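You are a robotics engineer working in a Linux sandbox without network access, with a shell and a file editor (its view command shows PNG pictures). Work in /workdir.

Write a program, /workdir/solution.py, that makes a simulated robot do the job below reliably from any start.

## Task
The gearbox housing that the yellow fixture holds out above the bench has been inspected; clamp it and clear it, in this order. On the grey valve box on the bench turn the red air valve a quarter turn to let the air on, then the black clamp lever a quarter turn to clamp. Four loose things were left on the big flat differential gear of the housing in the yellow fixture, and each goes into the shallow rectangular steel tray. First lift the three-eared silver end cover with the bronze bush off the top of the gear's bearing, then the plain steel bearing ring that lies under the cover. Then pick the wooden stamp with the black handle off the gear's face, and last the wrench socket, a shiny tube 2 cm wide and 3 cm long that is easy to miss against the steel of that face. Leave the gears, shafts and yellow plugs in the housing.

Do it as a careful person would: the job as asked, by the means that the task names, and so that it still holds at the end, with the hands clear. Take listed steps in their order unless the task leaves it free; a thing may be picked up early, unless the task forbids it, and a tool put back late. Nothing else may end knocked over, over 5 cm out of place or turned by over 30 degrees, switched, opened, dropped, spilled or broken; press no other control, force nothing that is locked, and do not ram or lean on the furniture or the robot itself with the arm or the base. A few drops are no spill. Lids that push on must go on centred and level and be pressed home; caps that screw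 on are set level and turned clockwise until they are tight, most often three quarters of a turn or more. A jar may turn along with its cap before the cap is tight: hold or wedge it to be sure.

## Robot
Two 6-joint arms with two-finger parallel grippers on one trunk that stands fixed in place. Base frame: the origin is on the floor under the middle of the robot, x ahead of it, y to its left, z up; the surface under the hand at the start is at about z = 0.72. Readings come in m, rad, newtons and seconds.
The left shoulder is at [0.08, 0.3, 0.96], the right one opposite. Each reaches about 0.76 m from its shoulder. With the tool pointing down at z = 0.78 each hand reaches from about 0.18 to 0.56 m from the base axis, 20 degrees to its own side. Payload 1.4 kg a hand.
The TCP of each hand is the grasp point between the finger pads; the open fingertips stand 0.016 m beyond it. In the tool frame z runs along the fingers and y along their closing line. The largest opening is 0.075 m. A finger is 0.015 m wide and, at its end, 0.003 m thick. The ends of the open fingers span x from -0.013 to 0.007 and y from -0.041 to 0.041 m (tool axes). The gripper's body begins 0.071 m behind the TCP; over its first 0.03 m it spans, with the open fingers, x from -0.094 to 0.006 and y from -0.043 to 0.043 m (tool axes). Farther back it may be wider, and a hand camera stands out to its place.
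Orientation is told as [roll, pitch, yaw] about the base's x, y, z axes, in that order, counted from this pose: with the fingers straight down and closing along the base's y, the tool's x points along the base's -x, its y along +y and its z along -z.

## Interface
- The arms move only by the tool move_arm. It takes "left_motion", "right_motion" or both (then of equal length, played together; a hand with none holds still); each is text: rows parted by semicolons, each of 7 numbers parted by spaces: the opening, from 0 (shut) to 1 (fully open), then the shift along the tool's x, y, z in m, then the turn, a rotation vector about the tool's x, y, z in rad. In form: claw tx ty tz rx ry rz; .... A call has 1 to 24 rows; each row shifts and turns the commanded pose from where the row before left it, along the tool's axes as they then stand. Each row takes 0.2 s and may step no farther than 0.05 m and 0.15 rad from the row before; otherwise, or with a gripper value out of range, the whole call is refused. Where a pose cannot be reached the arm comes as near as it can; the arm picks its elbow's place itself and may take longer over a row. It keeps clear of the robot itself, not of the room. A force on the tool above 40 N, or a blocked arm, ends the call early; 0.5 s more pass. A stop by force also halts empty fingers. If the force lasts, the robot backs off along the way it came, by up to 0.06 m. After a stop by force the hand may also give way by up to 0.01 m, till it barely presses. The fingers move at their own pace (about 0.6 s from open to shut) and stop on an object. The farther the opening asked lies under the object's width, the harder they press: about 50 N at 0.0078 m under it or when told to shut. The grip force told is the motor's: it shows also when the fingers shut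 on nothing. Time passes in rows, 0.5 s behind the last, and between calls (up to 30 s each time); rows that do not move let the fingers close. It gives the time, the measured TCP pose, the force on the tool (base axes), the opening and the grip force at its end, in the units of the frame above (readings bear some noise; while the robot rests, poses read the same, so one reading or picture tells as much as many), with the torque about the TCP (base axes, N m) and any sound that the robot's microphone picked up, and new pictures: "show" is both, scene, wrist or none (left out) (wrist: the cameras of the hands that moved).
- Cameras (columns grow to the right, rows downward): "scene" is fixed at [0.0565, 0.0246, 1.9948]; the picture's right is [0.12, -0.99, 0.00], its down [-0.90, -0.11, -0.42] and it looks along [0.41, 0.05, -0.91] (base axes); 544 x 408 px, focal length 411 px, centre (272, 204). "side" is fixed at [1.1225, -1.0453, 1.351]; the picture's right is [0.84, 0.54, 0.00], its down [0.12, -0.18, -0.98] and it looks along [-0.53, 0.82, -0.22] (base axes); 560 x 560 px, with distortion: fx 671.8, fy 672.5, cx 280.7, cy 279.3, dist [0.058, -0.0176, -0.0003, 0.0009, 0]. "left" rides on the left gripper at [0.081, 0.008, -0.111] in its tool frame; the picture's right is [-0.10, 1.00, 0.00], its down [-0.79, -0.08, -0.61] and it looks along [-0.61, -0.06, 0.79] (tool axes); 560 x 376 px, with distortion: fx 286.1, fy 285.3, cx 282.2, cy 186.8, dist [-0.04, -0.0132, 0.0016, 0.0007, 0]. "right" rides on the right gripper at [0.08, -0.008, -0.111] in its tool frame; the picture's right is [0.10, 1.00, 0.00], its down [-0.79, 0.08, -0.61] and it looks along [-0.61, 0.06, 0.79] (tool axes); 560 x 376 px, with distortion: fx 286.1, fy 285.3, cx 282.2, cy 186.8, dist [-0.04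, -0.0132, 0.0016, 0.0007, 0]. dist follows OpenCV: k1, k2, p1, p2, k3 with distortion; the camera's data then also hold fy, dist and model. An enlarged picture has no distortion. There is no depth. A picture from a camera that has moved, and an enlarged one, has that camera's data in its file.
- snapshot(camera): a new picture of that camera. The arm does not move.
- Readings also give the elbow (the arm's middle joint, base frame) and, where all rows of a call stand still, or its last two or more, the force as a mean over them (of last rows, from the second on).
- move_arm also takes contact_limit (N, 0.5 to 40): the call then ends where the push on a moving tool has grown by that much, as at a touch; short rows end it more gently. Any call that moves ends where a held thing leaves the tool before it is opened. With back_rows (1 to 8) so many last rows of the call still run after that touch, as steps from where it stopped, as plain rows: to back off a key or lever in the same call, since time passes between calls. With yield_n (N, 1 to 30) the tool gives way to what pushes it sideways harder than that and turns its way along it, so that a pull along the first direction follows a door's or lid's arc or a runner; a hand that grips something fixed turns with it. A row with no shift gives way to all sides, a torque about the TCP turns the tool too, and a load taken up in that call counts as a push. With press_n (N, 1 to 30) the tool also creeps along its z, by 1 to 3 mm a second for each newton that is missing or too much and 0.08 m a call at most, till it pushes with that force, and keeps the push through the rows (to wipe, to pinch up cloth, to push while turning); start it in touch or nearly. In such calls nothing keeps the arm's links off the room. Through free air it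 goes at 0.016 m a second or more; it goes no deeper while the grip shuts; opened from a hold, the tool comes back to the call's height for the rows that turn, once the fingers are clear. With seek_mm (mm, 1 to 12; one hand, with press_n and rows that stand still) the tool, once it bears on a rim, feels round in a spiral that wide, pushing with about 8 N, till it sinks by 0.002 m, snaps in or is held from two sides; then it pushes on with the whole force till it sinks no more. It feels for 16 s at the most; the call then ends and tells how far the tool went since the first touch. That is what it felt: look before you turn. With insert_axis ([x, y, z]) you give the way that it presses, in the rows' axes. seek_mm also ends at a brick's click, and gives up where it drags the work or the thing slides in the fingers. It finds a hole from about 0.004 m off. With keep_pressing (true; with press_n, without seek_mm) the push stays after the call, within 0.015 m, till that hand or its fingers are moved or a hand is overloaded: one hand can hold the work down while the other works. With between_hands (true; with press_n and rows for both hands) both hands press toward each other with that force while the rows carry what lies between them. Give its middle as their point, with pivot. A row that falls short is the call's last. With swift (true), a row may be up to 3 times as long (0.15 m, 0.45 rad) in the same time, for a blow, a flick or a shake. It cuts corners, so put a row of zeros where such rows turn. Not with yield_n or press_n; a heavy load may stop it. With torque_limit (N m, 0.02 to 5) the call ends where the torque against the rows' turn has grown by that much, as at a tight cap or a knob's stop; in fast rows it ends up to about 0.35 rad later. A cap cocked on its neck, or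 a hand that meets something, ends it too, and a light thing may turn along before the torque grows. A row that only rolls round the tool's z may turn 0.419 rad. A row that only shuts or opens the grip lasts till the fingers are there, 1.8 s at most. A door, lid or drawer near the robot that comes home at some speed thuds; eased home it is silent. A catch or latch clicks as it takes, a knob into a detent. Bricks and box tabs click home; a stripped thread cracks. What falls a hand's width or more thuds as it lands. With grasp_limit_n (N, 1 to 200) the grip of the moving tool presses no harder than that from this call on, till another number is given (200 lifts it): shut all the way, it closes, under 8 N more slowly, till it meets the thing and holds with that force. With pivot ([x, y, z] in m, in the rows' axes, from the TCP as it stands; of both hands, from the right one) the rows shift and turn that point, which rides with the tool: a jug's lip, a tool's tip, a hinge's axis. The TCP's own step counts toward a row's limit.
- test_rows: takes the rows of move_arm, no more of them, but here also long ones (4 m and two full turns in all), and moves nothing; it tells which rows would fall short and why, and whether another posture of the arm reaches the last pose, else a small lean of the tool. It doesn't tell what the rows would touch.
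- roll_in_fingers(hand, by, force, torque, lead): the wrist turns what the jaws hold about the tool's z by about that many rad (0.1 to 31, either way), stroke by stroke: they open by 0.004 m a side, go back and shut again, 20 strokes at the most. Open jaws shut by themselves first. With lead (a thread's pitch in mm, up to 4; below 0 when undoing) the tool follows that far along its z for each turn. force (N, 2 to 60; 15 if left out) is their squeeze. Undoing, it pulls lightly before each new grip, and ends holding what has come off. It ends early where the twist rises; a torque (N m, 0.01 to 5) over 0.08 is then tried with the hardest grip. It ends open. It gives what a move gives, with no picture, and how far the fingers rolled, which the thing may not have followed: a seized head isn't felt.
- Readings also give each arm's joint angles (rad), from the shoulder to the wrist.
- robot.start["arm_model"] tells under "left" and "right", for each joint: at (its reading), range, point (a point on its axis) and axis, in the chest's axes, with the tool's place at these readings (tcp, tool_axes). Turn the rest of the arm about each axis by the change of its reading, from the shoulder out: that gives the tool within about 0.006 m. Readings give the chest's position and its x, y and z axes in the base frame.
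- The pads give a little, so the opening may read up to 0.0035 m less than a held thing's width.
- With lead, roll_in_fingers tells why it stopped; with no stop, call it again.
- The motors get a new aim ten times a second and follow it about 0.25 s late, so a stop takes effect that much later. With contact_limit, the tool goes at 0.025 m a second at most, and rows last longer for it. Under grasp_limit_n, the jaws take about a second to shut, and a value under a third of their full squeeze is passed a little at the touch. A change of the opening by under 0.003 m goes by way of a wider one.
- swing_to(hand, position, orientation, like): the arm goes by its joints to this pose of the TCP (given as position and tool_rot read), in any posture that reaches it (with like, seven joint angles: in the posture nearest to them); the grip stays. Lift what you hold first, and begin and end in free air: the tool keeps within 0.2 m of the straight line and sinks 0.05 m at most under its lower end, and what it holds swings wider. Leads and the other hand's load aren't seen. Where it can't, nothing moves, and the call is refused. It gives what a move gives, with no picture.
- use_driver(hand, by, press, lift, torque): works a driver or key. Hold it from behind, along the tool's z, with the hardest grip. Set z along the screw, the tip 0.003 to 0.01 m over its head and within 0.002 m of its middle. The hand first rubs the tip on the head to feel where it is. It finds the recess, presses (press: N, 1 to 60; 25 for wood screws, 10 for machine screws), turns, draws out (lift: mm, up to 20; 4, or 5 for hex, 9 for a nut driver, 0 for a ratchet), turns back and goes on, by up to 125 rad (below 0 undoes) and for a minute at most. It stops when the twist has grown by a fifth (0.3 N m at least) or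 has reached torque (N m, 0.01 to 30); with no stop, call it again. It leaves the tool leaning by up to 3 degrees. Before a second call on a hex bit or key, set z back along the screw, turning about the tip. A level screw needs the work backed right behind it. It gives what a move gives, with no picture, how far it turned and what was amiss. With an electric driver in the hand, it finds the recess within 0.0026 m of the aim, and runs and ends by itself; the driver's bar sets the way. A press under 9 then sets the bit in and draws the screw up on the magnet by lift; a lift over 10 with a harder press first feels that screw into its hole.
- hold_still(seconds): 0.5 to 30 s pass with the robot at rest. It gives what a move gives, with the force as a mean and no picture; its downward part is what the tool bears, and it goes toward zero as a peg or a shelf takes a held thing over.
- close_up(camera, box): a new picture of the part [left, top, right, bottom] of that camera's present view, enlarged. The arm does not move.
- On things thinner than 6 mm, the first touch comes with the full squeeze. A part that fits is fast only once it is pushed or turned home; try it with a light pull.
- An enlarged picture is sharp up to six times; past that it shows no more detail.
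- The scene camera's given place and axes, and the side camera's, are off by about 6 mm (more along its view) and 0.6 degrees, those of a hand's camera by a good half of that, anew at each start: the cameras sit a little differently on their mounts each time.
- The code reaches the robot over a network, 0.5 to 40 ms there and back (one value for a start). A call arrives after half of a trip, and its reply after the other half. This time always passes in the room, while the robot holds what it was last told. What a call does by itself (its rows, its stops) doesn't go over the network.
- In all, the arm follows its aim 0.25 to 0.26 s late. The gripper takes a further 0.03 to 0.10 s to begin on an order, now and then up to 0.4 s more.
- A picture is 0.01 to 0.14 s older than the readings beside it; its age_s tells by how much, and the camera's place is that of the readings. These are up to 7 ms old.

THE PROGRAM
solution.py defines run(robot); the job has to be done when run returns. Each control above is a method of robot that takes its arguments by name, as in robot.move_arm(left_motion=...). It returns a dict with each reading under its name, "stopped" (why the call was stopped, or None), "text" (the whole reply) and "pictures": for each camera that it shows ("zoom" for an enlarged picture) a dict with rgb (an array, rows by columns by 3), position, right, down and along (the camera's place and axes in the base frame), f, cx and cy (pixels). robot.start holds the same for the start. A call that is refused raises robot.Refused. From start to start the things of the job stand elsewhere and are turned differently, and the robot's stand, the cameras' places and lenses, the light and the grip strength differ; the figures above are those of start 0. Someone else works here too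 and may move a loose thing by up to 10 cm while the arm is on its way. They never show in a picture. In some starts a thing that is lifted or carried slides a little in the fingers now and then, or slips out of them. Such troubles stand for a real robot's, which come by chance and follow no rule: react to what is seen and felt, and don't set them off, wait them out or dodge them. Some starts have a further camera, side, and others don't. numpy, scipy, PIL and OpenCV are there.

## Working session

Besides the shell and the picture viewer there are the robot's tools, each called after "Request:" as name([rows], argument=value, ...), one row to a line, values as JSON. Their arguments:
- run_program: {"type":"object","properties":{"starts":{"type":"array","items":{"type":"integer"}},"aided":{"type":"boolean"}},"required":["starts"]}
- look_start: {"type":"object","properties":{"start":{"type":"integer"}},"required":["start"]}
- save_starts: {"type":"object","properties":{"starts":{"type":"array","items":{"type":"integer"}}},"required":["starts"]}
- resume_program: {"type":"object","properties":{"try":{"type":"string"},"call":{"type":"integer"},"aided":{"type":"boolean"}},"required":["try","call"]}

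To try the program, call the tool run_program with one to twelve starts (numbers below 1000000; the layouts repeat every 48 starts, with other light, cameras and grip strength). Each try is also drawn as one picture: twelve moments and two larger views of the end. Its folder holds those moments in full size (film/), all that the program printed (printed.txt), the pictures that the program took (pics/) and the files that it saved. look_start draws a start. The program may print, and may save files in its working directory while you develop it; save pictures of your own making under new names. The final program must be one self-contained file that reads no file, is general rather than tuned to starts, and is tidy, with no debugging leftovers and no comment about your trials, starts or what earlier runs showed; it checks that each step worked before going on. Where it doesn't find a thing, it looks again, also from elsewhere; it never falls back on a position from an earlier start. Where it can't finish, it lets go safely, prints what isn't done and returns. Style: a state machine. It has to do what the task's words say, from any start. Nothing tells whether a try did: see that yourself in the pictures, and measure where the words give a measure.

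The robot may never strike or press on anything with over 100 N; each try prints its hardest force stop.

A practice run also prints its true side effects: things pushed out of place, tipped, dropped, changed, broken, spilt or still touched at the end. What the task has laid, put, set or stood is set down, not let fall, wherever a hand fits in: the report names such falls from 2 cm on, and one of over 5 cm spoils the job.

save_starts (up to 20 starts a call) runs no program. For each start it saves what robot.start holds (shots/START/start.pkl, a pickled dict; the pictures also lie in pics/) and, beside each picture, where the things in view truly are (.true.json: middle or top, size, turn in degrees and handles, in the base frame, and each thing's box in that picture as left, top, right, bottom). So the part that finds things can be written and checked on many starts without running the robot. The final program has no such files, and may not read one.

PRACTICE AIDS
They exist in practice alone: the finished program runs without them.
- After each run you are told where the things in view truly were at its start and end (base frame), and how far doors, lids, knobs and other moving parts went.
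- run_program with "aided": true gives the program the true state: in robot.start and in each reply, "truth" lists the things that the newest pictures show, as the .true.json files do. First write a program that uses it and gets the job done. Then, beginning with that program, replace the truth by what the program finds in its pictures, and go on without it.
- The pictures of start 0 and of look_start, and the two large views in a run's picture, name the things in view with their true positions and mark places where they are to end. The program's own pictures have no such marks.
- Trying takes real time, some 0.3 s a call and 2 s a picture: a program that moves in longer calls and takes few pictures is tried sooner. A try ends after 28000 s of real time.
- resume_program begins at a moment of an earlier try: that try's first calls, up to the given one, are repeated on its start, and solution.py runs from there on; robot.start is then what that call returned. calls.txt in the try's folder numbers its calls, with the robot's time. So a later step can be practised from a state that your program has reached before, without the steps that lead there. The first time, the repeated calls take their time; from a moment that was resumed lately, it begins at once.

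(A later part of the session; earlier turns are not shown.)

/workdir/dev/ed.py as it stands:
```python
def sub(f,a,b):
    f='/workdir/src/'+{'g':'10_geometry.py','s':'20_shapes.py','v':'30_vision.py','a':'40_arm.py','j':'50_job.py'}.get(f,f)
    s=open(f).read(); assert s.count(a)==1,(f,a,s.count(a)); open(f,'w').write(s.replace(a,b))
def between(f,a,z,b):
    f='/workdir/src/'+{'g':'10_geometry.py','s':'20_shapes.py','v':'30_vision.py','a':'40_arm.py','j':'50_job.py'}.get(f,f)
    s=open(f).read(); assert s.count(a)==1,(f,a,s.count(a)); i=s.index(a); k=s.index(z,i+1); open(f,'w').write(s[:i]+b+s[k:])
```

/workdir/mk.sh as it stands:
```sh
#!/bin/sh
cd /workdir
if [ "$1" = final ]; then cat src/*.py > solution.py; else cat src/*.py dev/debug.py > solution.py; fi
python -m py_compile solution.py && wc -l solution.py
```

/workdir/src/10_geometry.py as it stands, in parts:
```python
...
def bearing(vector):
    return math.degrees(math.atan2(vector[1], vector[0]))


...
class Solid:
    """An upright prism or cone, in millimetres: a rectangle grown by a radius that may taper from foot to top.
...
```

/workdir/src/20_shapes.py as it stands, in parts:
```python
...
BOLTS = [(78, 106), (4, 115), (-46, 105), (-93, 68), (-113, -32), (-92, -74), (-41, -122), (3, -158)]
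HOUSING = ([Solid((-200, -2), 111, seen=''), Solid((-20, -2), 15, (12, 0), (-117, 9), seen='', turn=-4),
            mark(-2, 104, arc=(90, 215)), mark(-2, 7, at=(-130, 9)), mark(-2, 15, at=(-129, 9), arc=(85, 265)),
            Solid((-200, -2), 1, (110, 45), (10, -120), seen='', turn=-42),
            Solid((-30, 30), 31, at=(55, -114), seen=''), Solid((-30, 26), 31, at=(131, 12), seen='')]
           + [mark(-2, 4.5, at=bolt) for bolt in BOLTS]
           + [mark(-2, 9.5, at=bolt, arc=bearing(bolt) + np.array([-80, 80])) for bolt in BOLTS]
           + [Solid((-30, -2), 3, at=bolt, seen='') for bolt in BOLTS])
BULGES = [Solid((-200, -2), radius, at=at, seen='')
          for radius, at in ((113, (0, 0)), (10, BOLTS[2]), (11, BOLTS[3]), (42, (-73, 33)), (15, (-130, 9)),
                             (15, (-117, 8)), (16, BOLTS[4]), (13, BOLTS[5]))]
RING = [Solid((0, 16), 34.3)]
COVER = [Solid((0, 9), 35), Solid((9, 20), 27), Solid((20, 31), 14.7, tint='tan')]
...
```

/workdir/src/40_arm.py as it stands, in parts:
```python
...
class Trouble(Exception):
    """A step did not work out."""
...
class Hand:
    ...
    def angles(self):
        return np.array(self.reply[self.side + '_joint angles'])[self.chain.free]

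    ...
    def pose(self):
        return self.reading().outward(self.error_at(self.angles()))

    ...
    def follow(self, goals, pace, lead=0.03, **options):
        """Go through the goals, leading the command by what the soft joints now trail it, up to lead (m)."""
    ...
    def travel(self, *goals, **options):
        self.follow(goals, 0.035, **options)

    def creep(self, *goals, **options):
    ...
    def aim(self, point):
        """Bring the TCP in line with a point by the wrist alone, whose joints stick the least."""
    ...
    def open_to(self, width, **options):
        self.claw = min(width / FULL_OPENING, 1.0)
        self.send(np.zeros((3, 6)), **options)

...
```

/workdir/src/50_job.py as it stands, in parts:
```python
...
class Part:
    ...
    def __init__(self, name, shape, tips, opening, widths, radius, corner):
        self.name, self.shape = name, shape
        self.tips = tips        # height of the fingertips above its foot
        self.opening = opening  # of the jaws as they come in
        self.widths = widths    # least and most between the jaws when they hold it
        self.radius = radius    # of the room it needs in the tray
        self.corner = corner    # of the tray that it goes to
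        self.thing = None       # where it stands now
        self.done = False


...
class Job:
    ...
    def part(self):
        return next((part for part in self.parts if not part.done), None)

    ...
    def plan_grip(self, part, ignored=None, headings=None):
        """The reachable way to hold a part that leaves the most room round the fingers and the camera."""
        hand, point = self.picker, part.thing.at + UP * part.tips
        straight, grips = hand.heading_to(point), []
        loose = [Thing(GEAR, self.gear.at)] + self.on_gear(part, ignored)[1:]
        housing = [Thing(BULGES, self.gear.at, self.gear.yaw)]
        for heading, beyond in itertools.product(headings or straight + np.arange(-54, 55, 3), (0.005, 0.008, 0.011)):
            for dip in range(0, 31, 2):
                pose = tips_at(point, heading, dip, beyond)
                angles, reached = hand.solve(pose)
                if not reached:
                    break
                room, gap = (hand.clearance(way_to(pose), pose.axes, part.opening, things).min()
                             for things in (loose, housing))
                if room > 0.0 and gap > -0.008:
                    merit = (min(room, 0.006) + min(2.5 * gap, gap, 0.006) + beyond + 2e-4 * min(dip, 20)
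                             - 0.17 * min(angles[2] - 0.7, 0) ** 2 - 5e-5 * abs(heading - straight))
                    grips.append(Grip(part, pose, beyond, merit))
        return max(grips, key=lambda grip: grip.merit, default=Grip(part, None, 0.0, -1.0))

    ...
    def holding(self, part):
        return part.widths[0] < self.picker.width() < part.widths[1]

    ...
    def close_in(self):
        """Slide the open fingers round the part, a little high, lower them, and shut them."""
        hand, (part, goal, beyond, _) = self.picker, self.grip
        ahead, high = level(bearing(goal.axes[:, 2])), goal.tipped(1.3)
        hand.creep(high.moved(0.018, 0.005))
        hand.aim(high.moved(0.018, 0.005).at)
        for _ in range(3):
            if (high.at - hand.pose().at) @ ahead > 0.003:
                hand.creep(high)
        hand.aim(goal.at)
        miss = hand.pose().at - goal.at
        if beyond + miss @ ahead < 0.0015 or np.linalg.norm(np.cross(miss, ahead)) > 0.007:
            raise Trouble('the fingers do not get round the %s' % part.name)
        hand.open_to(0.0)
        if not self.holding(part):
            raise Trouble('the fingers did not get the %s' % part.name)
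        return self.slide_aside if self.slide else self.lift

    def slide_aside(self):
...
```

```bash
cd /workdir; cp -r src /tmp/src_v4; cat dev/ed.py; cat dev/t8.py; cd dev; cat > /tmp/p1.py <<'EOF'
from ed import *
between(s, "BULGES = [", "RING = [", '''BULGES = ([solid for solid in HOUSING if solid.filled]
          + [Solid((-200, -2), radius, at=at, seen='')
             for radius, at in (*zip((11, 11, 10, 11, 16, 13, 16, 16), BOLTS), (113, (0, 0)), (42, (-73, 33)),
                                (15, (-130, 9)), (15, (-117, 8)))])
''')
sub(j, """        self.thing = None       # where it stands now
""", """        self.thing = None       # where it stands now
        self.missed = []        # headings from which the hand did not get it
""")
sub(j, """                             - 0.17 * min(angles[2] - 0.7, 0) ** 2 - 5e-5 * abs(heading - straight))
""", """                             - 0.17 * min(angles[2] - 0.7, 0) ** 2 - 5e-5 * abs(heading - straight)
                             - sum(0.005 * math.exp(-((heading - missed) / 12) ** 2) for missed in part.missed))
""")
sub(j, """        hand.aim(goal.at)
        miss = hand.pose().at - goal.at
        if beyond + miss @ ahead < 0.0015 or np.linalg.norm(np.cross(miss, ahead)) > 0.007:
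            raise Trouble('the fingers do not get round the %s' % part.name)
        hand.open_to(0.0)
        if not self.holding(part):
            raise Trouble('the fingers did not get the %s' % part.name)
        return self.slide_aside if self.slide else self.lift
""", """        hand.aim(goal.at)
        miss = hand.pose().at - goal.at
        if beyond + miss @ ahead > 0.0015 and np.linalg.norm(np.cross(miss, ahead)) < 0.007:
            hand.open_to(0.0)
            if self.holding(part):
                return self.slide_aside if self.slide else self.lift
        part.missed.append(bearing(ahead))
        raise Trouble('the fingers did not get the %s' % part.name)
""")
sub(a, """        self.follow(goals, 0.035, **options)
""", """        self.follow(goals, 0.02 if self.laden else 0.035, **options)
""")
EOF
PYTHONPATH=. python /tmp/p1.py; cd ..; ./mk.sh; cd dev; timeout 500 python t8.py 19,0,13,7 0 2>&1 | tail -30
```

```text
def sub(f,a,b):
    f='/workdir/src/'+{'g':'10_geometry.py','s':'20_shapes.py','v':'30_vision.py','a':'40_arm.py','j':'50_job.py'}.get(f,f)
    s=open(f).read(); assert s.count(a)==1,(f,a,s.count(a)); open(f,'w').write(s.replace(a,b))
def between(f,a,z,b):
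    f='/workdir/src/'+{'g':'10_geometry.py','s':'20_shapes.py','v':'30_vision.py','a':'40_arm.py','j':'50_job.py'}.get(f,f)
    s=open(f).read(); assert s.count(a)==1,(f,a,s.count(a)); i=s.index(a); k=s.index(z,i+1); open(f,'w').write(s[:i]+b+s[k:])
import sys
from lib import *
import types
class R: pass
Hand.find_mount=lambda self,view:(lambda v:Pose(v.eye,v.axes))(view.placed(self.reading().inward(Pose(view.eye,view.axes))))
np.set_printoptions(precision=1)
for n in map(int,sys.argv[1].split(',')):
  st,T=load(n)[:2]
  r=R(); r.start=st; j=Job(r); th=truth_things(T)
  j.gear=th['gear']; j.cover.thing=th['cover']; j.ring.thing=th['ring']; j.stamp.thing=th['stamp']; j.socket.thing=th['socket']
  j.picker=min(j.hands,key=lambda h:np.linalg.norm(h.chain.shoulder-j.gear.at)); h=j.picker
  for short in map(float,sys.argv[2].split(',')):
    u=level(h.heading_to(j.gear.at))*0.74+UP*0.67
    h.beliefs[None].error=np.r_[np.zeros(6),-u*short/1000]
    for p in j.parts: p.done=False
    for p in j.parts:
      for ign in ((),(j.stamp,)) if p is j.ring else ((),):
        t=time.time(); g=j.plan_grip(p,*ign)
        if g.pose is None: print(n,short,p.name,len(ign),'none'); continue
        P=g.pose; cl=lambda th:1000*h.clearance(P.at,P.axes,p.opening,th)
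        print(n,short,'%-12s'%p.name,len(ign),'head %.0f dip %.0f beyond %.0f merit %.1f'%(bearing(P.axes[:,2]),dip_of(P.axes),g.beyond*1000,g.merit*1000),'room %.1f gap %.1f'%(cl([Thing(GEAR,j.gear.at)]+j.on_gear(p,*ign)[1:]),cl([Thing(BULGES,j.gear.at,j.gear.yaw)])),'q',np.round(h.solve(P)[0][2:5],2).tolist(),'%.0fs'%(time.time()-t))
      p.done=True
1252 solution.py
19 0.0 end cover    0 head 1 dip 10 beyond 11 merit 24.9 room 19.2 gap 18.3 q [0.68, 0.54, 1.53] 5s
19 0.0 bearing ring 0 head 43 dip 6 beyond 5 merit 14.9 room 6.3 gap 7.3 q [0.62, 0.45, 0.57] 8s
19 0.0 bearing ring 1 head 4 dip 16 beyond 11 merit 26.1 room 7.9 gap 9.8 q [0.71, 0.59, 1.46] 5s
19 0.0 stamp        0 head 4 dip 20 beyond 11 merit 27.0 room 32.4 gap 43.3 q [1.07, 0.61, 1.52] 8s
19 0.0 socket       0 head 9 dip 22 beyond 11 merit 23.3 room 2.3 gap 13.3 q [0.7, 0.69, 1.53] 7s
0 0.0 end cover    0 head -6 dip 12 beyond 11 merit 25.4 room 19.2 gap 18.4 q [0.77, 0.56, 1.57] 6s
0 0.0 bearing ring 0 head -44 dip 10 beyond 11 merit 22.2 room 7.5 gap 5.2 q [0.76, 0.52, 0.68] 7s
0 0.0 bearing ring 1 head -14 dip 20 beyond 11 merit 26.3 room 8.2 gap 8.9 q [0.66, 0.73, 1.37] 8s
0 0.0 stamp        0 head -11 dip 20 beyond 11 merit 27.0 room 24.4 gap 43.3 q [1.13, 0.6, 1.56] 8s
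0 0.0 socket       0 head -34 dip 20 beyond 11 merit 24.3 room 5.0 gap 13.3 q [1.1, 0.65, 0.85] 9s
13 0.0 end cover    0 head -0 dip 14 beyond 11 merit 25.5 room 19.2 gap 23.4 q [0.66, 0.66, 1.57] 5s
13 0.0 bearing ring 0 head -45 dip 8 beyond 11 merit 19.7 room 7.4 gap 3.3 q [0.72, 0.51, 0.55] 7s
13 0.0 bearing ring 1 head -12 dip 20 beyond 11 merit 26.0 room 8.2 gap 5.8 q [0.66, 0.74, 1.31] 7s
13 0.0 stamp        0 head -5 dip 20 beyond 11 merit 27.0 room 26.4 gap 43.3 q [1.16, 0.59, 1.57] 10s
13 0.0 socket       0 head -34 dip 20 beyond 11 merit 24.0 room 5.0 gap 13.3 q [0.97, 0.75, 0.74] 7s
7 0.0 end cover    0 head 5 dip 12 beyond 11 merit 25.4 room 19.2 gap 18.4 q [0.78, 0.56, 1.58] 5s
7 0.0 bearing ring 0 head -43 dip 6 beyond 11 merit 16.7 room 7.3 gap 0.9 q [0.73, 0.44, 0.49] 6s
7 0.0 bearing ring 1 head 11 dip 20 beyond 11 merit 25.3 room 8.2 gap 4.7 q [0.69, 0.72, 1.71] 5s
7 0.0 stamp        0 head 1 dip 20 beyond 11 merit 27.0 room 28.7 gap 43.3 q [1.17, 0.59, 1.57] 8s
7 0.0 socket       0 head -34 dip 20 beyond 11 merit 23.6 room 4.9 gap 13.3 q [0.75, 0.92, 0.64] 7sTraceback (most recent call last):
  File "/tmp/p1.py", line 2, in <module>
    between(s, "BULGES = [", "RING = [", '''BULGES = ([solid for solid in HOUSING if solid.filled]
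            ^
NameError: name 's' is not defined
```

```bash
cd /workdir/dev; echo "g,s,v,a,j='gsvaj'" >> ed.py; PYTHONPATH=. python /tmp/p1.py; cd ..; ./mk.sh; cd dev; timeout 500 python t8.py 19 0 2>&1 | tail -30; grep -n "BOLTS" ../src/20_shapes.py | head -3; grep -E "plan_grip|TROUBLE|seek other" ../runs/034_start19/log.txt | cut -c1-200 | head -20
```

```text
1255 solution.py
19 0.0 end cover    0 head 1 dip 10 beyond 11 merit 24.9 room 19.2 gap 13.4 q [0.68, 0.54, 1.53] 5s
19 0.0 bearing ring 0 none
19 0.0 bearing ring 1 head -20 dip 14 beyond 11 merit 20.0 room 7.8 gap 1.3 q [0.7, 0.57, 2.01] 6s
19 0.0 stamp        0 head 4 dip 20 beyond 11 merit 27.0 room 32.4 gap 43.3 q [1.07, 0.61, 1.52] 9s
19 0.0 socket       0 head 9 dip 22 beyond 11 merit 23.3 room 2.3 gap 13.3 q [0.7, 0.69, 1.53] 9s
17:BOLTS = [(78, 106), (4, 115), (-46, 105), (-93, 68), (-113, -32), (-92, -74), (-41, -122), (3, -158)]
22:           + [mark(-2, 4.5, at=bolt) for bolt in BOLTS]
23:           + [mark(-2, 9.5, at=bolt, arc=bearing(bolt) + np.array([-80, 80])) for bolt in BOLTS]
[  0.0]   seek other4 [] at [ 600.9 -875.4] yaw 82 moved [ 6.8 -6.8] e 0.14 t 0.57
[  0.0]   seek other4 [] at [ 352.9 -527.7] yaw -45 moved [14.6 15. ] e 0.56 t 0.99
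[  0.0]   seek other4 [1] at [ 351.9 -528.2] yaw -45 moved [-1.  -0.5] e 0.56 t 1.00
[  0.0]   seek other7 [] at [ 657.1 -296.1] yaw 0 moved [  57.1 -296.1] e 0.43 t 0.47
[  0.0]   seek other7 [2] at [ 657.6 -294.8] yaw 0 moved [0.5 1.3] e 0.35 t 0.40
[  0.0]   seek other32 [3] at [ 657.  -291.8] yaw -45 moved [-0.6  2.9] e 0.69 t 0.00
[  8.6]   seek other2 [5] at [ 351.9 -528.2] yaw -137 moved [-0.  0.] e 0.52 t 1.00
[ 38.2]   seek other2 [7] at [ 351.9 -528.2] yaw -46 moved [0. 0.] e 0.64 t 1.00
[ 55.8]   seek other2 [9] at [ 263.8 -616.9] yaw -83 moved [0. 0.] e 0.63 t 0.75
[ 76.7]   seek other2 [11] at [ 263.8 -616.9] yaw -136 moved [0. 0.] e 0.60 t 0.77
[ 87.8]   plan_grip end cover 1 [ 653.7 -298.9 1245.2] heading 2 dip 10 beyond 11 merit 25.0 room 19.2 gap 19.0 q [-0.03, 0.49, 0.74, 0.46, 1.51, -0.05]
[ 94.8]   plan_grip end cover 1 [ 653.7 -298.9 1245.2] heading 2 dip 10 beyond 11 merit 25.0 room 19.2 gap 19.0 q [-0.02, 0.47, 0.77, 0.44, 1.51, -0.06]
[ 98.8]   plan_grip end cover 1 [ 653.7 -298.9 1245.2] heading 2 dip 10 beyond 11 merit 25.0 room 19.2 gap 19.0 q [-0.03, 0.48, 0.75, 0.45, 1.5, -0.06]
[149.7]   plan_grip bearing ring 1 [ 651.9 -299.6 1206.1] heading 44 dip 6 beyond 8 merit 16.9 room 5.9 gap 4.5 q [-0.25, 0.68, 0.64, 0.39, 0.54, -0.2]
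[160.8]   plan_grip bearing ring 1 [ 651.9 -299.6 1206.1] heading 44 dip 6 beyond 8 merit 17.3 room 5.9 gap 4.5 q [-0.25, 0.67, 0.67, 0.36, 0.54, -0.2]
[164.2]   plan_grip bearing ring 1 [ 651.9 -299.6 1206.1] heading 44 dip 6 beyond 8 merit 17.3 room 5.9 gap 4.5 q [-0.25, 0.67, 0.67, 0.35, 0.53, -0.2]
[180.2] TROUBLE the fingers do not get round the bearing ring
[193.8]   plan_grip bearing ring 1 [ 652.2 -299.5 1206.1] heading 44 dip 6 beyond 8 merit 15.5 room 5.9 gap 4.2 q [-0.25, 0.7, 0.6, 0.42, 0.54, -0.2]
[206.7]   plan_grip bearing ring 1 [ 652.2 -299.5 1206.1] heading 44 dip 6 beyond 8 merit 16.7 room 5.9 gap 4.2 q [-0.25, 0.68, 0.65, 0.38, 0.55, -0.21]
[210.8]   plan_grip bearing ring 1 [ 652.2 -299.5 1206.1] heading 44 dip 6 beyond 8 merit 17.0 room 5.9 gap 4.2 q [-0.24, 0.67, 0.67, 0.36, 0.55, -0.2]
```

Request:
run_program(starts=[51,54,55,58,61,84,67,105,107,110,116,131], aided=true)

```text
start 51: the program ran to its end; ended at 377 s after 222 calls; force stops 0; side effects: none; picture: runs/038_start51/film.png
truly, at the start (base frame, m): red air valve middle [0.58, -0.146, 0.794], turned to 0.0 degrees (shut 0.0, open 90.0); black clamp lever middle [0.596, -0.255, 0.794], turned to 90.0 degrees (shut 0.0, open 90.0); bearing end cover middle [0.63, 0.246, 1.227], turned -90.0 degrees; steel drip tray middle [0.353, -0.22, 0.732], turned -61.0 degrees; bearing outer ring middle [0.627, 0.249, 1.209], turned -90.0 degrees; inspection stamp middle [0.558, 0.208, 1.195], turned -59.0 degrees; socket middle [0.565, 0.29, 1.175], turned -90.0 degrees; taper roller bearing middle [0.56, 0.31, 0.735], turned -90.0 degrees; taper roller bearing middle [0.56, 0.23, 0.735], turned -60.0 degrees; taper roller bearing middle [0.56, 0.15, 0.735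], turned -30.0 degrees; blue parts tray middle [0.61, 0.19, 0.729], turned -90.0 degrees; plugs drawer middle [0.386, -0.07, 0.597], slid to 0.0 (shut 0.0, open 0.36); taper roller bearing middle [0.56, 0.07, 0.735], turned 0.0 degrees; bolts drawer middle [0.386, -0.57, 0.597], slid to 0.0 (shut 0.0, open 0.36); differential gear middle [0.627, 0.249, 1.111], turned -39.0 degrees; gauge plunger middle [0.64, -0.63, 0.801], slid to -0.0 (shut 0.0, open 0.037)
truly, at the end (base frame, m): red air valve middle [0.596, -0.13, 0.794], turned to 90.0 degrees (shut 0.0, open 90.0); black clamp lever middle [0.58, -0.271, 0.794], turned to -0.0 degrees (shut 0.0, open 90.0); bearing end cover middle [0.335, -0.259, 0.734], turned -149.0 degrees; steel drip tray middle [0.353, -0.22, 0.732], turned -61.0 degrees; bearing outer ring middle [0.371, -0.179, 0.732], turned -120.0 degrees; inspection stamp middle [0.414, -0.217, 0.758], turned -111.0 degrees; socket middle [0.291, -0.191, 0.738], turned -135.0 degrees; taper roller bearing middle [0.56, 0.31, 0.735], turned -90.0 degrees; taper roller bearing middle [0.56, 0.23, 0.735], turned -60.0 degrees; taper roller bearing middle [0.56, 0.15, 0.735], turned -30.0 degrees; differential gear middle [0.627, 0.249, 1.111], turned -39.0 degrees; blue parts tray middle [0.61, 0.19, 0.729], turned -90.0 degrees; taper roller bearing middle [0.56, 0.07, 0.735], turned 0.0 degrees; bronze bush middle [0.335, -0.259, 0.745], slid to 0.0 (shut 0.0, open 0.011); short-pinion output shaft middle [0.682, 0.135, 1.082], turned -22.0 degrees; bolts drawer middle [0.386, -0.57, 0.597], slid to 0.0 (shut 0.0, open 0.36)
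truly, parts that move: red air valve turns from 0 (shut) to 90 (open) degrees: 0 at the start, 0 to 90 on the way, 90 at the end; black clamp lever turns from 0 (shut) to 90 (open) degrees: 90 at the start, -0 to 90 on the way, -0 at the end; plugs drawer slides from 0 (shut) to 360 (open) mm: 0 at the start, 0 to 0 on the way, 0 at the end; bolts drawer slides from 0 (shut) to 360 (open) mm: 0 at the start, 0 to 0 on the way, 0 at the end; gauge plunger slides from 0 (shut) to 37 (open) mm: -0 at the start, -0 to -0 on the way, -0 at the end; bronze bush slides from 0 (shut) to 11 (open) mm: 0 at the start, 0 to 0 on the way, 0 at the end; yellow clamp jaw slides from -3 (shut) to 40 (open) mm: 0.7 at the start, 0.7 to 0.7 on the way, 0.7 at the end; gauge power key slides from 0 (shut) to 2 (open) mm: -0 at the start, -0 to -0 on the way, -0 at the end
[377.0] END real 617

start 54: the program ran to its end; ended at 387 s after 231 calls; force stops 0; side effects: none; picture: runs/038_start54/film.png
truly, at the start (base frame, m): red air valve middle [0.58, -0.146, 0.794], turned to 0.0 degrees (shut 0.0, open 90.0); black clamp lever middle [0.596, -0.255, 0.794], turned to 90.0 degrees (shut 0.0, open 90.0); bearing end cover middle [0.63, 0.246, 1.227], turned -90.0 degrees; steel drip tray middle [0.414, -0.189, 0.732], turned 174.0 degrees; bearing outer ring middle [0.627, 0.249, 1.209], turned -90.0 degrees; inspection stamp middle [0.558, 0.208, 1.195], turned -59.0 degrees; socket middle [0.565, 0.29, 1.175], turned -90.0 degrees; taper roller bearing middle [0.56, 0.31, 0.735], turned -90.0 degrees; taper roller bearing middle [0.56, 0.23, 0.735], turned -60.0 degrees; taper roller bearing middle [0.56, 0.15, 0.735], turned -30.0 degrees; blue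 parts tray middle [0.61, 0.19, 0.729], turned -90.0 degrees; plugs drawer middle [0.386, -0.07, 0.597], slid to 0.0 (shut 0.0, open 0.36); taper roller bearing middle [0.56, 0.07, 0.735], turned 0.0 degrees; differential gear middle [0.627, 0.249, 1.111], turned -39.0 degrees; gauge plunger middle [0.64, -0.63, 0.801], slid to -0.0 (shut 0.0, open 0.037)
truly, at the end (base frame, m): red air valve middle [0.596, -0.13, 0.794], turned to 90.0 degrees (shut 0.0, open 90.0); black clamp lever middle [0.58, -0.271, 0.794], turned to -0.0 degrees (shut 0.0, open 90.0); bearing end cover middle [0.43, -0.231, 0.734], turned -138.0 degrees; steel drip tray middle [0.414, -0.189, 0.732], turned 174.0 degrees; bearing outer ring middle [0.398, -0.139, 0.732], turned -99.0 degrees; inspection stamp middle [0.459, -0.118, 0.758], turned -100.0 degrees; socket middle [0.354, -0.224, 0.738], turned -111.0 degrees; taper roller bearing middle [0.56, 0.23, 0.735], turned -60.0 degrees; taper roller bearing middle [0.56, 0.15, 0.735], turned -30.0 degrees; differential gear middle [0.627, 0.249, 1.111], turned -39.0 degrees; blue parts tray middle [0.61, 0.19, 0.729], turned -90.0 degrees; taper roller bearing middle [0.56, 0.07, 0.735], turned 0.0 degrees; short-pinion output shaft middle [0.682, 0.135, 1.082], turned -22.0 degrees; gearbox housing middle [0.706, 0.218, 1.061], turned -39.0 degrees; wide-gear output shaft middle [0.758, 0.261, 1.079], turned -5.0 degrees; bolts drawer middle [0.386, -0.57, 0.597], slid to 0.0 (shut 0.0, open 0.36)
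truly, parts that move: red air valve turns from 0 (shut) to 90 (open) degrees: 0 at the start, 0 to 90 on the way, 90 at the end; black clamp lever turns from 0 (shut) to 90 (open) degrees: 90 at the start, -0 to 90 on the way, -0 at the end; plugs drawer slides from 0 (shut) to 360 (open) mm: 0 at the start, 0 to 0 on the way, 0 at the end; gauge plunger slides from 0 (shut) to 37 (open) mm: -0 at the start, -0 to -0 on the way, -0 at the end; bronze bush slides from 0 (shut) to 11 (open) mm: 0 at the start, 0 to 0 on the way, 0 at the end; yellow clamp jaw slides from -3 (shut) to 40 (open) mm: 0.7 at the start, 0.7 to 0.7 on the way, 0.7 at the end; bolts drawer slides from 0 (shut) to 360 (open) mm: 0 at the start, 0 to 0 on the way, 0 at the end; gauge lifting lever turns from 0 (shut) to 60 (open) degrees: -0 at the start, -0 to -0 on the way, -0 at the end
[386.9] END real 622

start 55: the program ran to its end; ended at 418 s after 226 calls; force stops 0; side effects: stamp is still touched; picture: runs/038_start55/film.png
truly, at the start (base frame, m): red air valve middle [0.58, -0.046, 0.794], turned to 0.0 degrees (shut 0.0, open 90.0); black clamp lever middle [0.596, -0.155, 0.794], turned to 90.0 degrees (shut 0.0, open 90.0); bearing end cover middle [0.63, 0.346, 1.227], turned -90.0 degrees; steel drip tray middle [0.338, -0.014, 0.732], turned -109.0 degrees; bearing outer ring middle [0.627, 0.349, 1.209], turned -90.0 degrees; inspection stamp middle [0.558, 0.308, 1.195], turned -59.0 degrees; socket middle [0.565, 0.39, 1.175], turned -90.0 degrees; taper roller bearing middle [0.56, 0.33, 0.735], turned -60.0 degrees; taper roller bearing middle [0.56, 0.25, 0.735], turned -30.0 degrees; taper roller bearing middle [0.56, 0.41, 0.735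], turned -90.0 degrees; taper roller bearing middle [0.56, 0.17, 0.735], turned 0.0 degrees; gauge power key middle [0.628, -0.53, 0.855], slid to -0.0 (shut 0.0, open 0.002); blue parts tray middle [0.61, 0.29, 0.729], turned -90.0 degrees; gauge plunger middle [0.64, -0.53, 0.801], slid to -0.0 (shut 0.0, open 0.037); gauge lifting lever middle [0.645, -0.574, 0.858], turned to -0.0 degrees (shut 0.0, open 60.0); plugs drawer middle [0.386, 0.03, 0.597], slid to 0.0 (shut 0.0, open 0.36)
truly, at the end (base frame, m): red air valve middle [0.596, -0.03, 0.794], turned to 90.0 degrees (shut 0.0, open 90.0); black clamp lever middle [0.58, -0.171, 0.794], turned to -0.0 degrees (shut 0.0, open 90.0); bearing end cover middle [0.375, -0.056, 0.734], turned -142.0 degrees; steel drip tray middle [0.338, -0.014, 0.732], turned -109.0 degrees; bearing outer ring middle [0.311, 0.018, 0.732], turned -99.0 degrees; inspection stamp middle [0.255, -0.037, 0.832], turned -155.0 degrees; socket middle [0.565, 0.39, 1.175], turned -90.0 degrees; bronze bush middle [0.375, -0.056, 0.745], slid to -0.0 (shut 0.0, open 0.011); plugs drawer middle [0.386, 0.03, 0.597], slid to 0.0 (shut 0.0, open 0.36); gauge power key middle [0.628, -0.53, 0.855], slid to -0.0 (shut 0.0, open 0.002); taper roller bearing middle [0.56, 0.17, 0.735], turned 0.0 degrees; gauge lifting lever middle [0.645, -0.574, 0.858], turned to -0.0 degrees (shut 0.0, open 60.0); bolts drawer middle [0.386, -0.47, 0.597], slid to 0.0 (shut 0.0, open 0.36); gauge plunger middle [0.64, -0.53, 0.801], slid to -0.0 (shut 0.0, open 0.037); taper roller bearing middle [0.56, 0.25, 0.735], turned -30.0 degrees
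truly, parts that move: red air valve turns from 0 (shut) to 90 (open) degrees: 0 at the start, 0 to 90 on the way, 90 at the end; black clamp lever turns from 0 (shut) to 90 (open) degrees: 90 at the start, -0 to 90 on the way, -0 at the end; gauge power key slides from 0 (shut) to 2 (open) mm: -0 at the start, -0 to -0 on the way, -0 at the end; gauge plunger slides from 0 (shut) to 37 (open) mm: -0 at the start, -0 to -0 on the way, -0 at the end; gauge lifting lever turns from 0 (shut) to 60 (open) degrees: -0 at the start, -0 to -0 on the way, -0 at the end; plugs drawer slides from 0 (shut) to 360 (open) mm: 0 at the start, 0 to 0 on the way, 0 at the end; bronze bush slides from 0 (shut) to 11 (open) mm: 0 at the start, 0 to 0 on the way, -0 at the end; bolts drawer slides from 0 (shut) to 360 (open) mm: 0 at the start, 0 to 0 on the way, 0 at the end
Setback: the left hand does not recognise what is before it.
Setback: the left hand does not recognise what is before it.
Setback: the left hand does not recognise what is before it.
Setback: the left hand does not recognise what is before it.
Setback: the left hand does not recognise what is before it.
Setback: the left hand does not recognise what is before it.
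Not done: the stamp.
Not done: the socket.
[417.3] END real 663

start 58: the program ran to its end; ended at 376 s after 223 calls; force stops 0; side effects: none; picture: runs/038_start58/film.png
truly, at the start (base frame, m): red air valve middle [0.58, -0.146, 0.794], turned to 0.0 degrees (shut 0.0, open 90.0); black clamp lever middle [0.596, -0.255, 0.794], turned to 90.0 degrees (shut 0.0, open 90.0); bearing end cover middle [0.63, 0.246, 1.227], turned -90.0 degrees; steel drip tray middle [0.394, -0.217, 0.732], turned 16.0 degrees; bearing outer ring middle [0.627, 0.249, 1.209], turned -90.0 degrees; inspection stamp middle [0.558, 0.208, 1.195], turned -59.0 degrees; socket middle [0.565, 0.29, 1.175], turned -90.0 degrees; taper roller bearing middle [0.56, 0.31, 0.735], turned -90.0 degrees; taper roller bearing middle [0.56, 0.23, 0.735], turned -60.0 degrees; taper roller bearing middle [0.56, 0.15, 0.735], turned -30.0 degrees; blue parts tray middle [0.61, 0.19, 0.729], turned -90.0 degrees; plugs drawer middle [0.386, -0.07, 0.597], slid to 0.0 (shut 0.0, open 0.36); taper roller bearing middle [0.56, 0.07, 0.735], turned 0.0 degrees; bolts drawer middle [0.386, -0.57, 0.597], slid to 0.0 (shut 0.0, open 0.36); differential gear middle [0.627, 0.249, 1.111], turned -39.0 degrees; gauge plunger middle [0.64, -0.63, 0.801], slid to -0.0 (shut 0.0, open 0.037)
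truly, at the end (base frame, m): red air valve middle [0.596, -0.13, 0.794], turned to 90.0 degrees (shut 0.0, open 90.0); black clamp lever middle [0.58, -0.271, 0.794], turned to -0.0 degrees (shut 0.0, open 90.0); bearing end cover middle [0.419, -0.246, 0.734], turned -144.0 degrees; steel drip tray middle [0.394, -0.217, 0.732], turned 16.0 degrees; bearing outer ring middle [0.363, -0.183, 0.732], turned -132.0 degrees; inspection stamp middle [0.42, -0.133, 0.758], turned -108.0 degrees; socket middle [0.372, -0.294, 0.738], turned -132.0 degrees; taper roller bearing middle [0.56, 0.31, 0.735], turned -90.0 degrees; taper roller bearing middle [0.56, 0.23, 0.735], turned -60.0 degrees; taper roller bearing middle [0.56, 0.15, 0.735], turned -30.0 degrees; differential gear middle [0.627, 0.249, 1.111], turned -39.0 degrees; blue parts tray middle [0.61, 0.19, 0.729], turned -90.0 degrees; taper roller bearing middle [0.56, 0.07, 0.735], turned 0.0 degrees; short-pinion output shaft middle [0.682, 0.135, 1.082], turned -22.0 degrees; bronze bush middle [0.419, -0.246, 0.745], slid to 0.0 (shut 0.0, open 0.011); gearbox housing middle [0.706, 0.218, 1.061], turned -39.0 degrees
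truly, parts that move: red air valve turns from 0 (shut) to 90 (open) degrees: 0 at the start, 0 to 90 on the way, 90 at the end; black clamp lever turns from 0 (shut) to 90 (open) degrees: 90 at the start, -0 to 90 on the way, -0 at the end; plugs drawer slides from 0 (shut) to 360 (open) mm: 0 at the start, 0 to 0 on the way, 0 at the end; bolts drawer slides from 0 (shut) to 360 (open) mm: 0 at the start, 0 to 0 on the way, 0 at the end; gauge plunger slides from 0 (shut) to 37 (open) mm: -0 at the start, -0 to -0 on the way, -0 at the end; bronze bush slides from 0 (shut) to 11 (open) mm: 0 at the start, 0 to 0 on the way, 0 at the end; yellow clamp jaw slides from -3 (shut) to 40 (open) mm: 0.7 at the start, 0.7 to 0.7 on the way, 0.7 at the end; gauge power key slides from 0 (shut) to 2 (open) mm: -0 at the start, -0 to -0 on the way, -0 at the end
[376.1] END real 622

start 61: the program ran to its end; ended at 413 s after 243 calls; force stops 0; side effects: none; picture: runs/038_start61/film.png
truly, at the start (base frame, m): red air valve middle [0.58, -0.096, 0.794], turned to 0.0 degrees (shut 0.0, open 90.0); black clamp lever middle [0.596, -0.205, 0.794], turned to 90.0 degrees (shut 0.0, open 90.0); bearing end cover middle [0.63, 0.296, 1.227], turned -90.0 degrees; steel drip tray middle [0.349, 0.079, 0.732], turned 150.0 degrees; bearing outer ring middle [0.627, 0.299, 1.209], turned -90.0 degrees; inspection stamp middle [0.558, 0.258, 1.195], turned -59.0 degrees; socket middle [0.565, 0.34, 1.175], turned -90.0 degrees; taper roller bearing middle [0.56, 0.28, 0.735], turned -60.0 degrees; taper roller bearing middle [0.56, 0.36, 0.735], turned -90.0 degrees; taper roller bearing middle [0.56, 0.2, 0.735], turned -30.0 degrees; taper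 roller bearing middle [0.56, 0.12, 0.735], turned 0.0 degrees; blue parts tray middle [0.61, 0.24, 0.729], turned -90.0 degrees; bolts drawer middle [0.386, -0.52, 0.597], slid to 0.0 (shut 0.0, open 0.36); gauge plunger middle [0.64, -0.58, 0.801], slid to -0.0 (shut 0.0, open 0.037); differential gear middle [0.627, 0.299, 1.111], turned -39.0 degrees; plugs drawer middle [0.386, -0.02, 0.597], slid to 0.0 (shut 0.0, open 0.36)
truly, at the end (base frame, m): red air valve middle [0.596, -0.08, 0.794], turned to 90.0 degrees (shut 0.0, open 90.0); black clamp lever middle [0.58, -0.221, 0.794], turned to -0.0 degrees (shut 0.0, open 90.0); bearing end cover middle [0.349, 0.031, 0.734], turned -141.0 degrees; steel drip tray middle [0.349, 0.079, 0.732], turned 150.0 degrees; bearing outer ring middle [0.347, 0.12, 0.732], turned -76.0 degrees; inspection stamp middle [0.409, 0.11, 0.758], turned -109.0 degrees; socket middle [0.286, 0.052, 0.734], turned -158.0 degrees; taper roller bearing middle [0.56, 0.28, 0.735], turned -60.0 degrees; taper roller bearing middle [0.56, 0.36, 0.735], turned -90.0 degrees; taper roller bearing middle [0.56, 0.2, 0.735], turned -30.0 degrees; differential gear middle [0.627, 0.299, 1.111], turned -39.0 degrees; blue parts tray middle [0.61, 0.24, 0.729], turned -90.0 degrees; taper roller bearing middle [0.56, 0.12, 0.735], turned 0.0 degrees; bronze bush middle [0.349, 0.031, 0.745], slid to 0.0 (shut 0.0, open 0.011); short-pinion output shaft middle [0.682, 0.185, 1.082], turned -22.0 degrees; gearbox housing middle [0.706, 0.268, 1.061], turned -39.0 degrees
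truly, parts that move: red air valve turns from 0 (shut) to 90 (open) degrees: 0 at the start, 0 to 90 on the way, 90 at the end; black clamp lever turns from 0 (shut) to 90 (open) degrees: 90 at the start, -0 to 90 on the way, -0 at the end; bolts drawer slides from 0 (shut) to 360 (open) mm: 0 at the start, 0 to 0 on the way, 0 at the end; gauge plunger slides from 0 (shut) to 37 (open) mm: -0 at the start, -0 to -0 on the way, -0 at the end; plugs drawer slides from 0 (shut) to 360 (open) mm: 0 at the start, 0 to 0 on the way, 0 at the end; gauge lifting lever turns from 0 (shut) to 60 (open) degrees: -0 at the start, -0 to -0 on the way, -0 at the end; bronze bush slides from 0 (shut) to 11 (open) mm: 0 at the start, 0 to 0 on the way, 0 at the end; yellow clamp jaw slides from -3 (shut) to 40 (open) mm: 0.7 at the start, 0.7 to 0.7 on the way, 0.7 at the end
Setback: the left arm stopped in row 4 (left hand): the held thing left the tool; the commanded pose is now the measured one.
[412.9] END real 644

start 84: the program ran to its end; ended at 384 s after 226 calls; force stops 0; side effects: none; picture: runs/038_start84/film.png
truly, at the start (base frame, m): red air valve middle [0.53, -0.146, 0.794], turned to 0.0 degrees (shut 0.0, open 90.0); black clamp lever middle [0.546, -0.255, 0.794], turned to 90.0 degrees (shut 0.0, open 90.0); bearing end cover middle [0.58, 0.246, 1.227], turned -90.0 degrees; steel drip tray middle [0.293, -0.127, 0.732], turned 11.0 degrees; bearing outer ring middle [0.577, 0.249, 1.209], turned -90.0 degrees; inspection stamp middle [0.508, 0.208, 1.195], turned -59.0 degrees; socket middle [0.515, 0.29, 1.175], turned -90.0 degrees; taper roller bearing middle [0.51, 0.31, 0.735], turned -90.0 degrees; taper roller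 bearing middle [0.51, 0.23, 0.735], turned -60.0 degrees; taper roller bearing middle [0.51, 0.15, 0.735], turned -30.0 degrees; blue parts tray middle [0.56, 0.19, 0.729], turned -90.0 degrees; taper roller bearing middle [0.51, 0.07, 0.735], turned 0.0 degrees; differential gear middle [0.577, 0.249, 1.111], turned -39.0 degrees; plugs drawer middle [0.336, -0.07, 0.597], slid to 0.0 (shut 0.0, open 0.36); gauge plunger middle [0.59, -0.63, 0.801], slid to -0.0 (shut 0.0, open 0.037); bolts drawer middle [0.336, -0.57, 0.597], slid to 0.0 (shut 0.0, open 0.36)
truly, at the end (base frame, m): red air valve middle [0.546, -0.13, 0.794], turned to 90.0 degrees (shut 0.0, open 90.0); black clamp lever middle [0.53, -0.271, 0.794], turned to -0.0 degrees (shut 0.0, open 90.0); bearing end cover middle [0.327, -0.177, 0.734], turned -150.0 degrees; steel drip tray middle [0.293, -0.127, 0.732], turned 11.0 degrees; bearing outer ring middle [0.278, -0.081, 0.732], turned 173.0 degrees; inspection stamp middle [0.333, -0.045, 0.758], turned -111.0 degrees; socket middle [0.325, -0.122, 0.734], turned -179.0 degrees; taper roller bearing middle [0.51, 0.31, 0.735], turned -90.0 degrees; taper roller bearing middle [0.51, 0.23, 0.735], turned -60.0 degrees; differential gear middle [0.577, 0.249, 1.111], turned -39.0 degrees; taper roller bearing middle [0.51, 0.15, 0.735], turned -30.0 degrees; blue parts tray middle [0.56, 0.19, 0.729], turned -90.0 degrees; taper roller bearing middle [0.51, 0.07, 0.735], turned 0.0 degrees; short-pinion output shaft middle [0.632, 0.135, 1.082], turned -22.0 degrees; gauge lifting lever middle [0.595, -0.674, 0.858], turned to -0.0 degrees (shut 0.0, open 60.0); gauge plunger middle [0.59, -0.63, 0.801], slid to -0.0 (shut 0.0, open 0.037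)
truly, parts that move: red air valve turns from 0 (shut) to 90 (open) degrees: 0 at the start, 0 to 90 on the way, 90 at the end; black clamp lever turns from 0 (shut) to 90 (open) degrees: 90 at the start, -0 to 90 on the way, -0 at the end; plugs drawer slides from 0 (shut) to 360 (open) mm: 0 at the start, 0 to 0 on the way, 0 at the end; gauge plunger slides from 0 (shut) to 37 (open) mm: -0 at the start, -0 to -0 on the way, -0 at the end; bolts drawer slides from 0 (shut) to 360 (open) mm: 0 at the start, 0 to 0 on the way, 0 at the end; bronze bush slides from 0 (shut) to 11 (open) mm: 0 at the start, 0 to 0 on the way, 0 at the end; yellow clamp jaw slides from -3 (shut) to 40 (open) mm: 0.7 at the start, 0.7 to 0.7 on the way, 0.7 at the end; gauge lifting lever turns from 0 (shut) to 60 (open) degrees: -0 at the start, -0 to -0 on the way, -0 at the end
[383.9] END real 639

start 67: the program ran to its end; ended at 169 s after 100 calls; force stops 0; side effects: end cover is still touched; end cover bush is still touched; housing is still touched; picture: runs/038_start67/film.png
truly, at the start (base frame, m): red air valve middle [0.343, -0.548, 0.794], turned to 0.0 degrees (shut 0.0, open 90.0); black clamp lever middle [0.276, -0.637, 0.794], turned to 90.0 degrees (shut 0.0, open 90.0); bearing end cover middle [0.655, -0.307, 1.227], turned -135.0 degrees; steel drip tray middle [0.247, -0.301, 0.732], turned -41.0 degrees; bearing outer ring middle [0.654, -0.303, 1.209], turned -135.0 degrees; inspection stamp middle [0.577, -0.282, 1.195], turned -104.0 degrees; socket middle [0.64, -0.23, 1.175], turned -135.0 degrees; plugs drawer middle [0.259, -0.358, 0.597], slid to 0.0 (shut 0.0, open 0.36); taper roller bearing middle [0.481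, -0.382, 0.735], turned -45.0 degrees; short-pinion output shaft middle [0.59, 0.365, 1.314], turned -95.0 degrees; gearbox housing middle [0.676, 0.366, 1.294], turned -112.0 degrees; input shaft middle [0.656, 0.277, 1.357], turned -61.0 degrees
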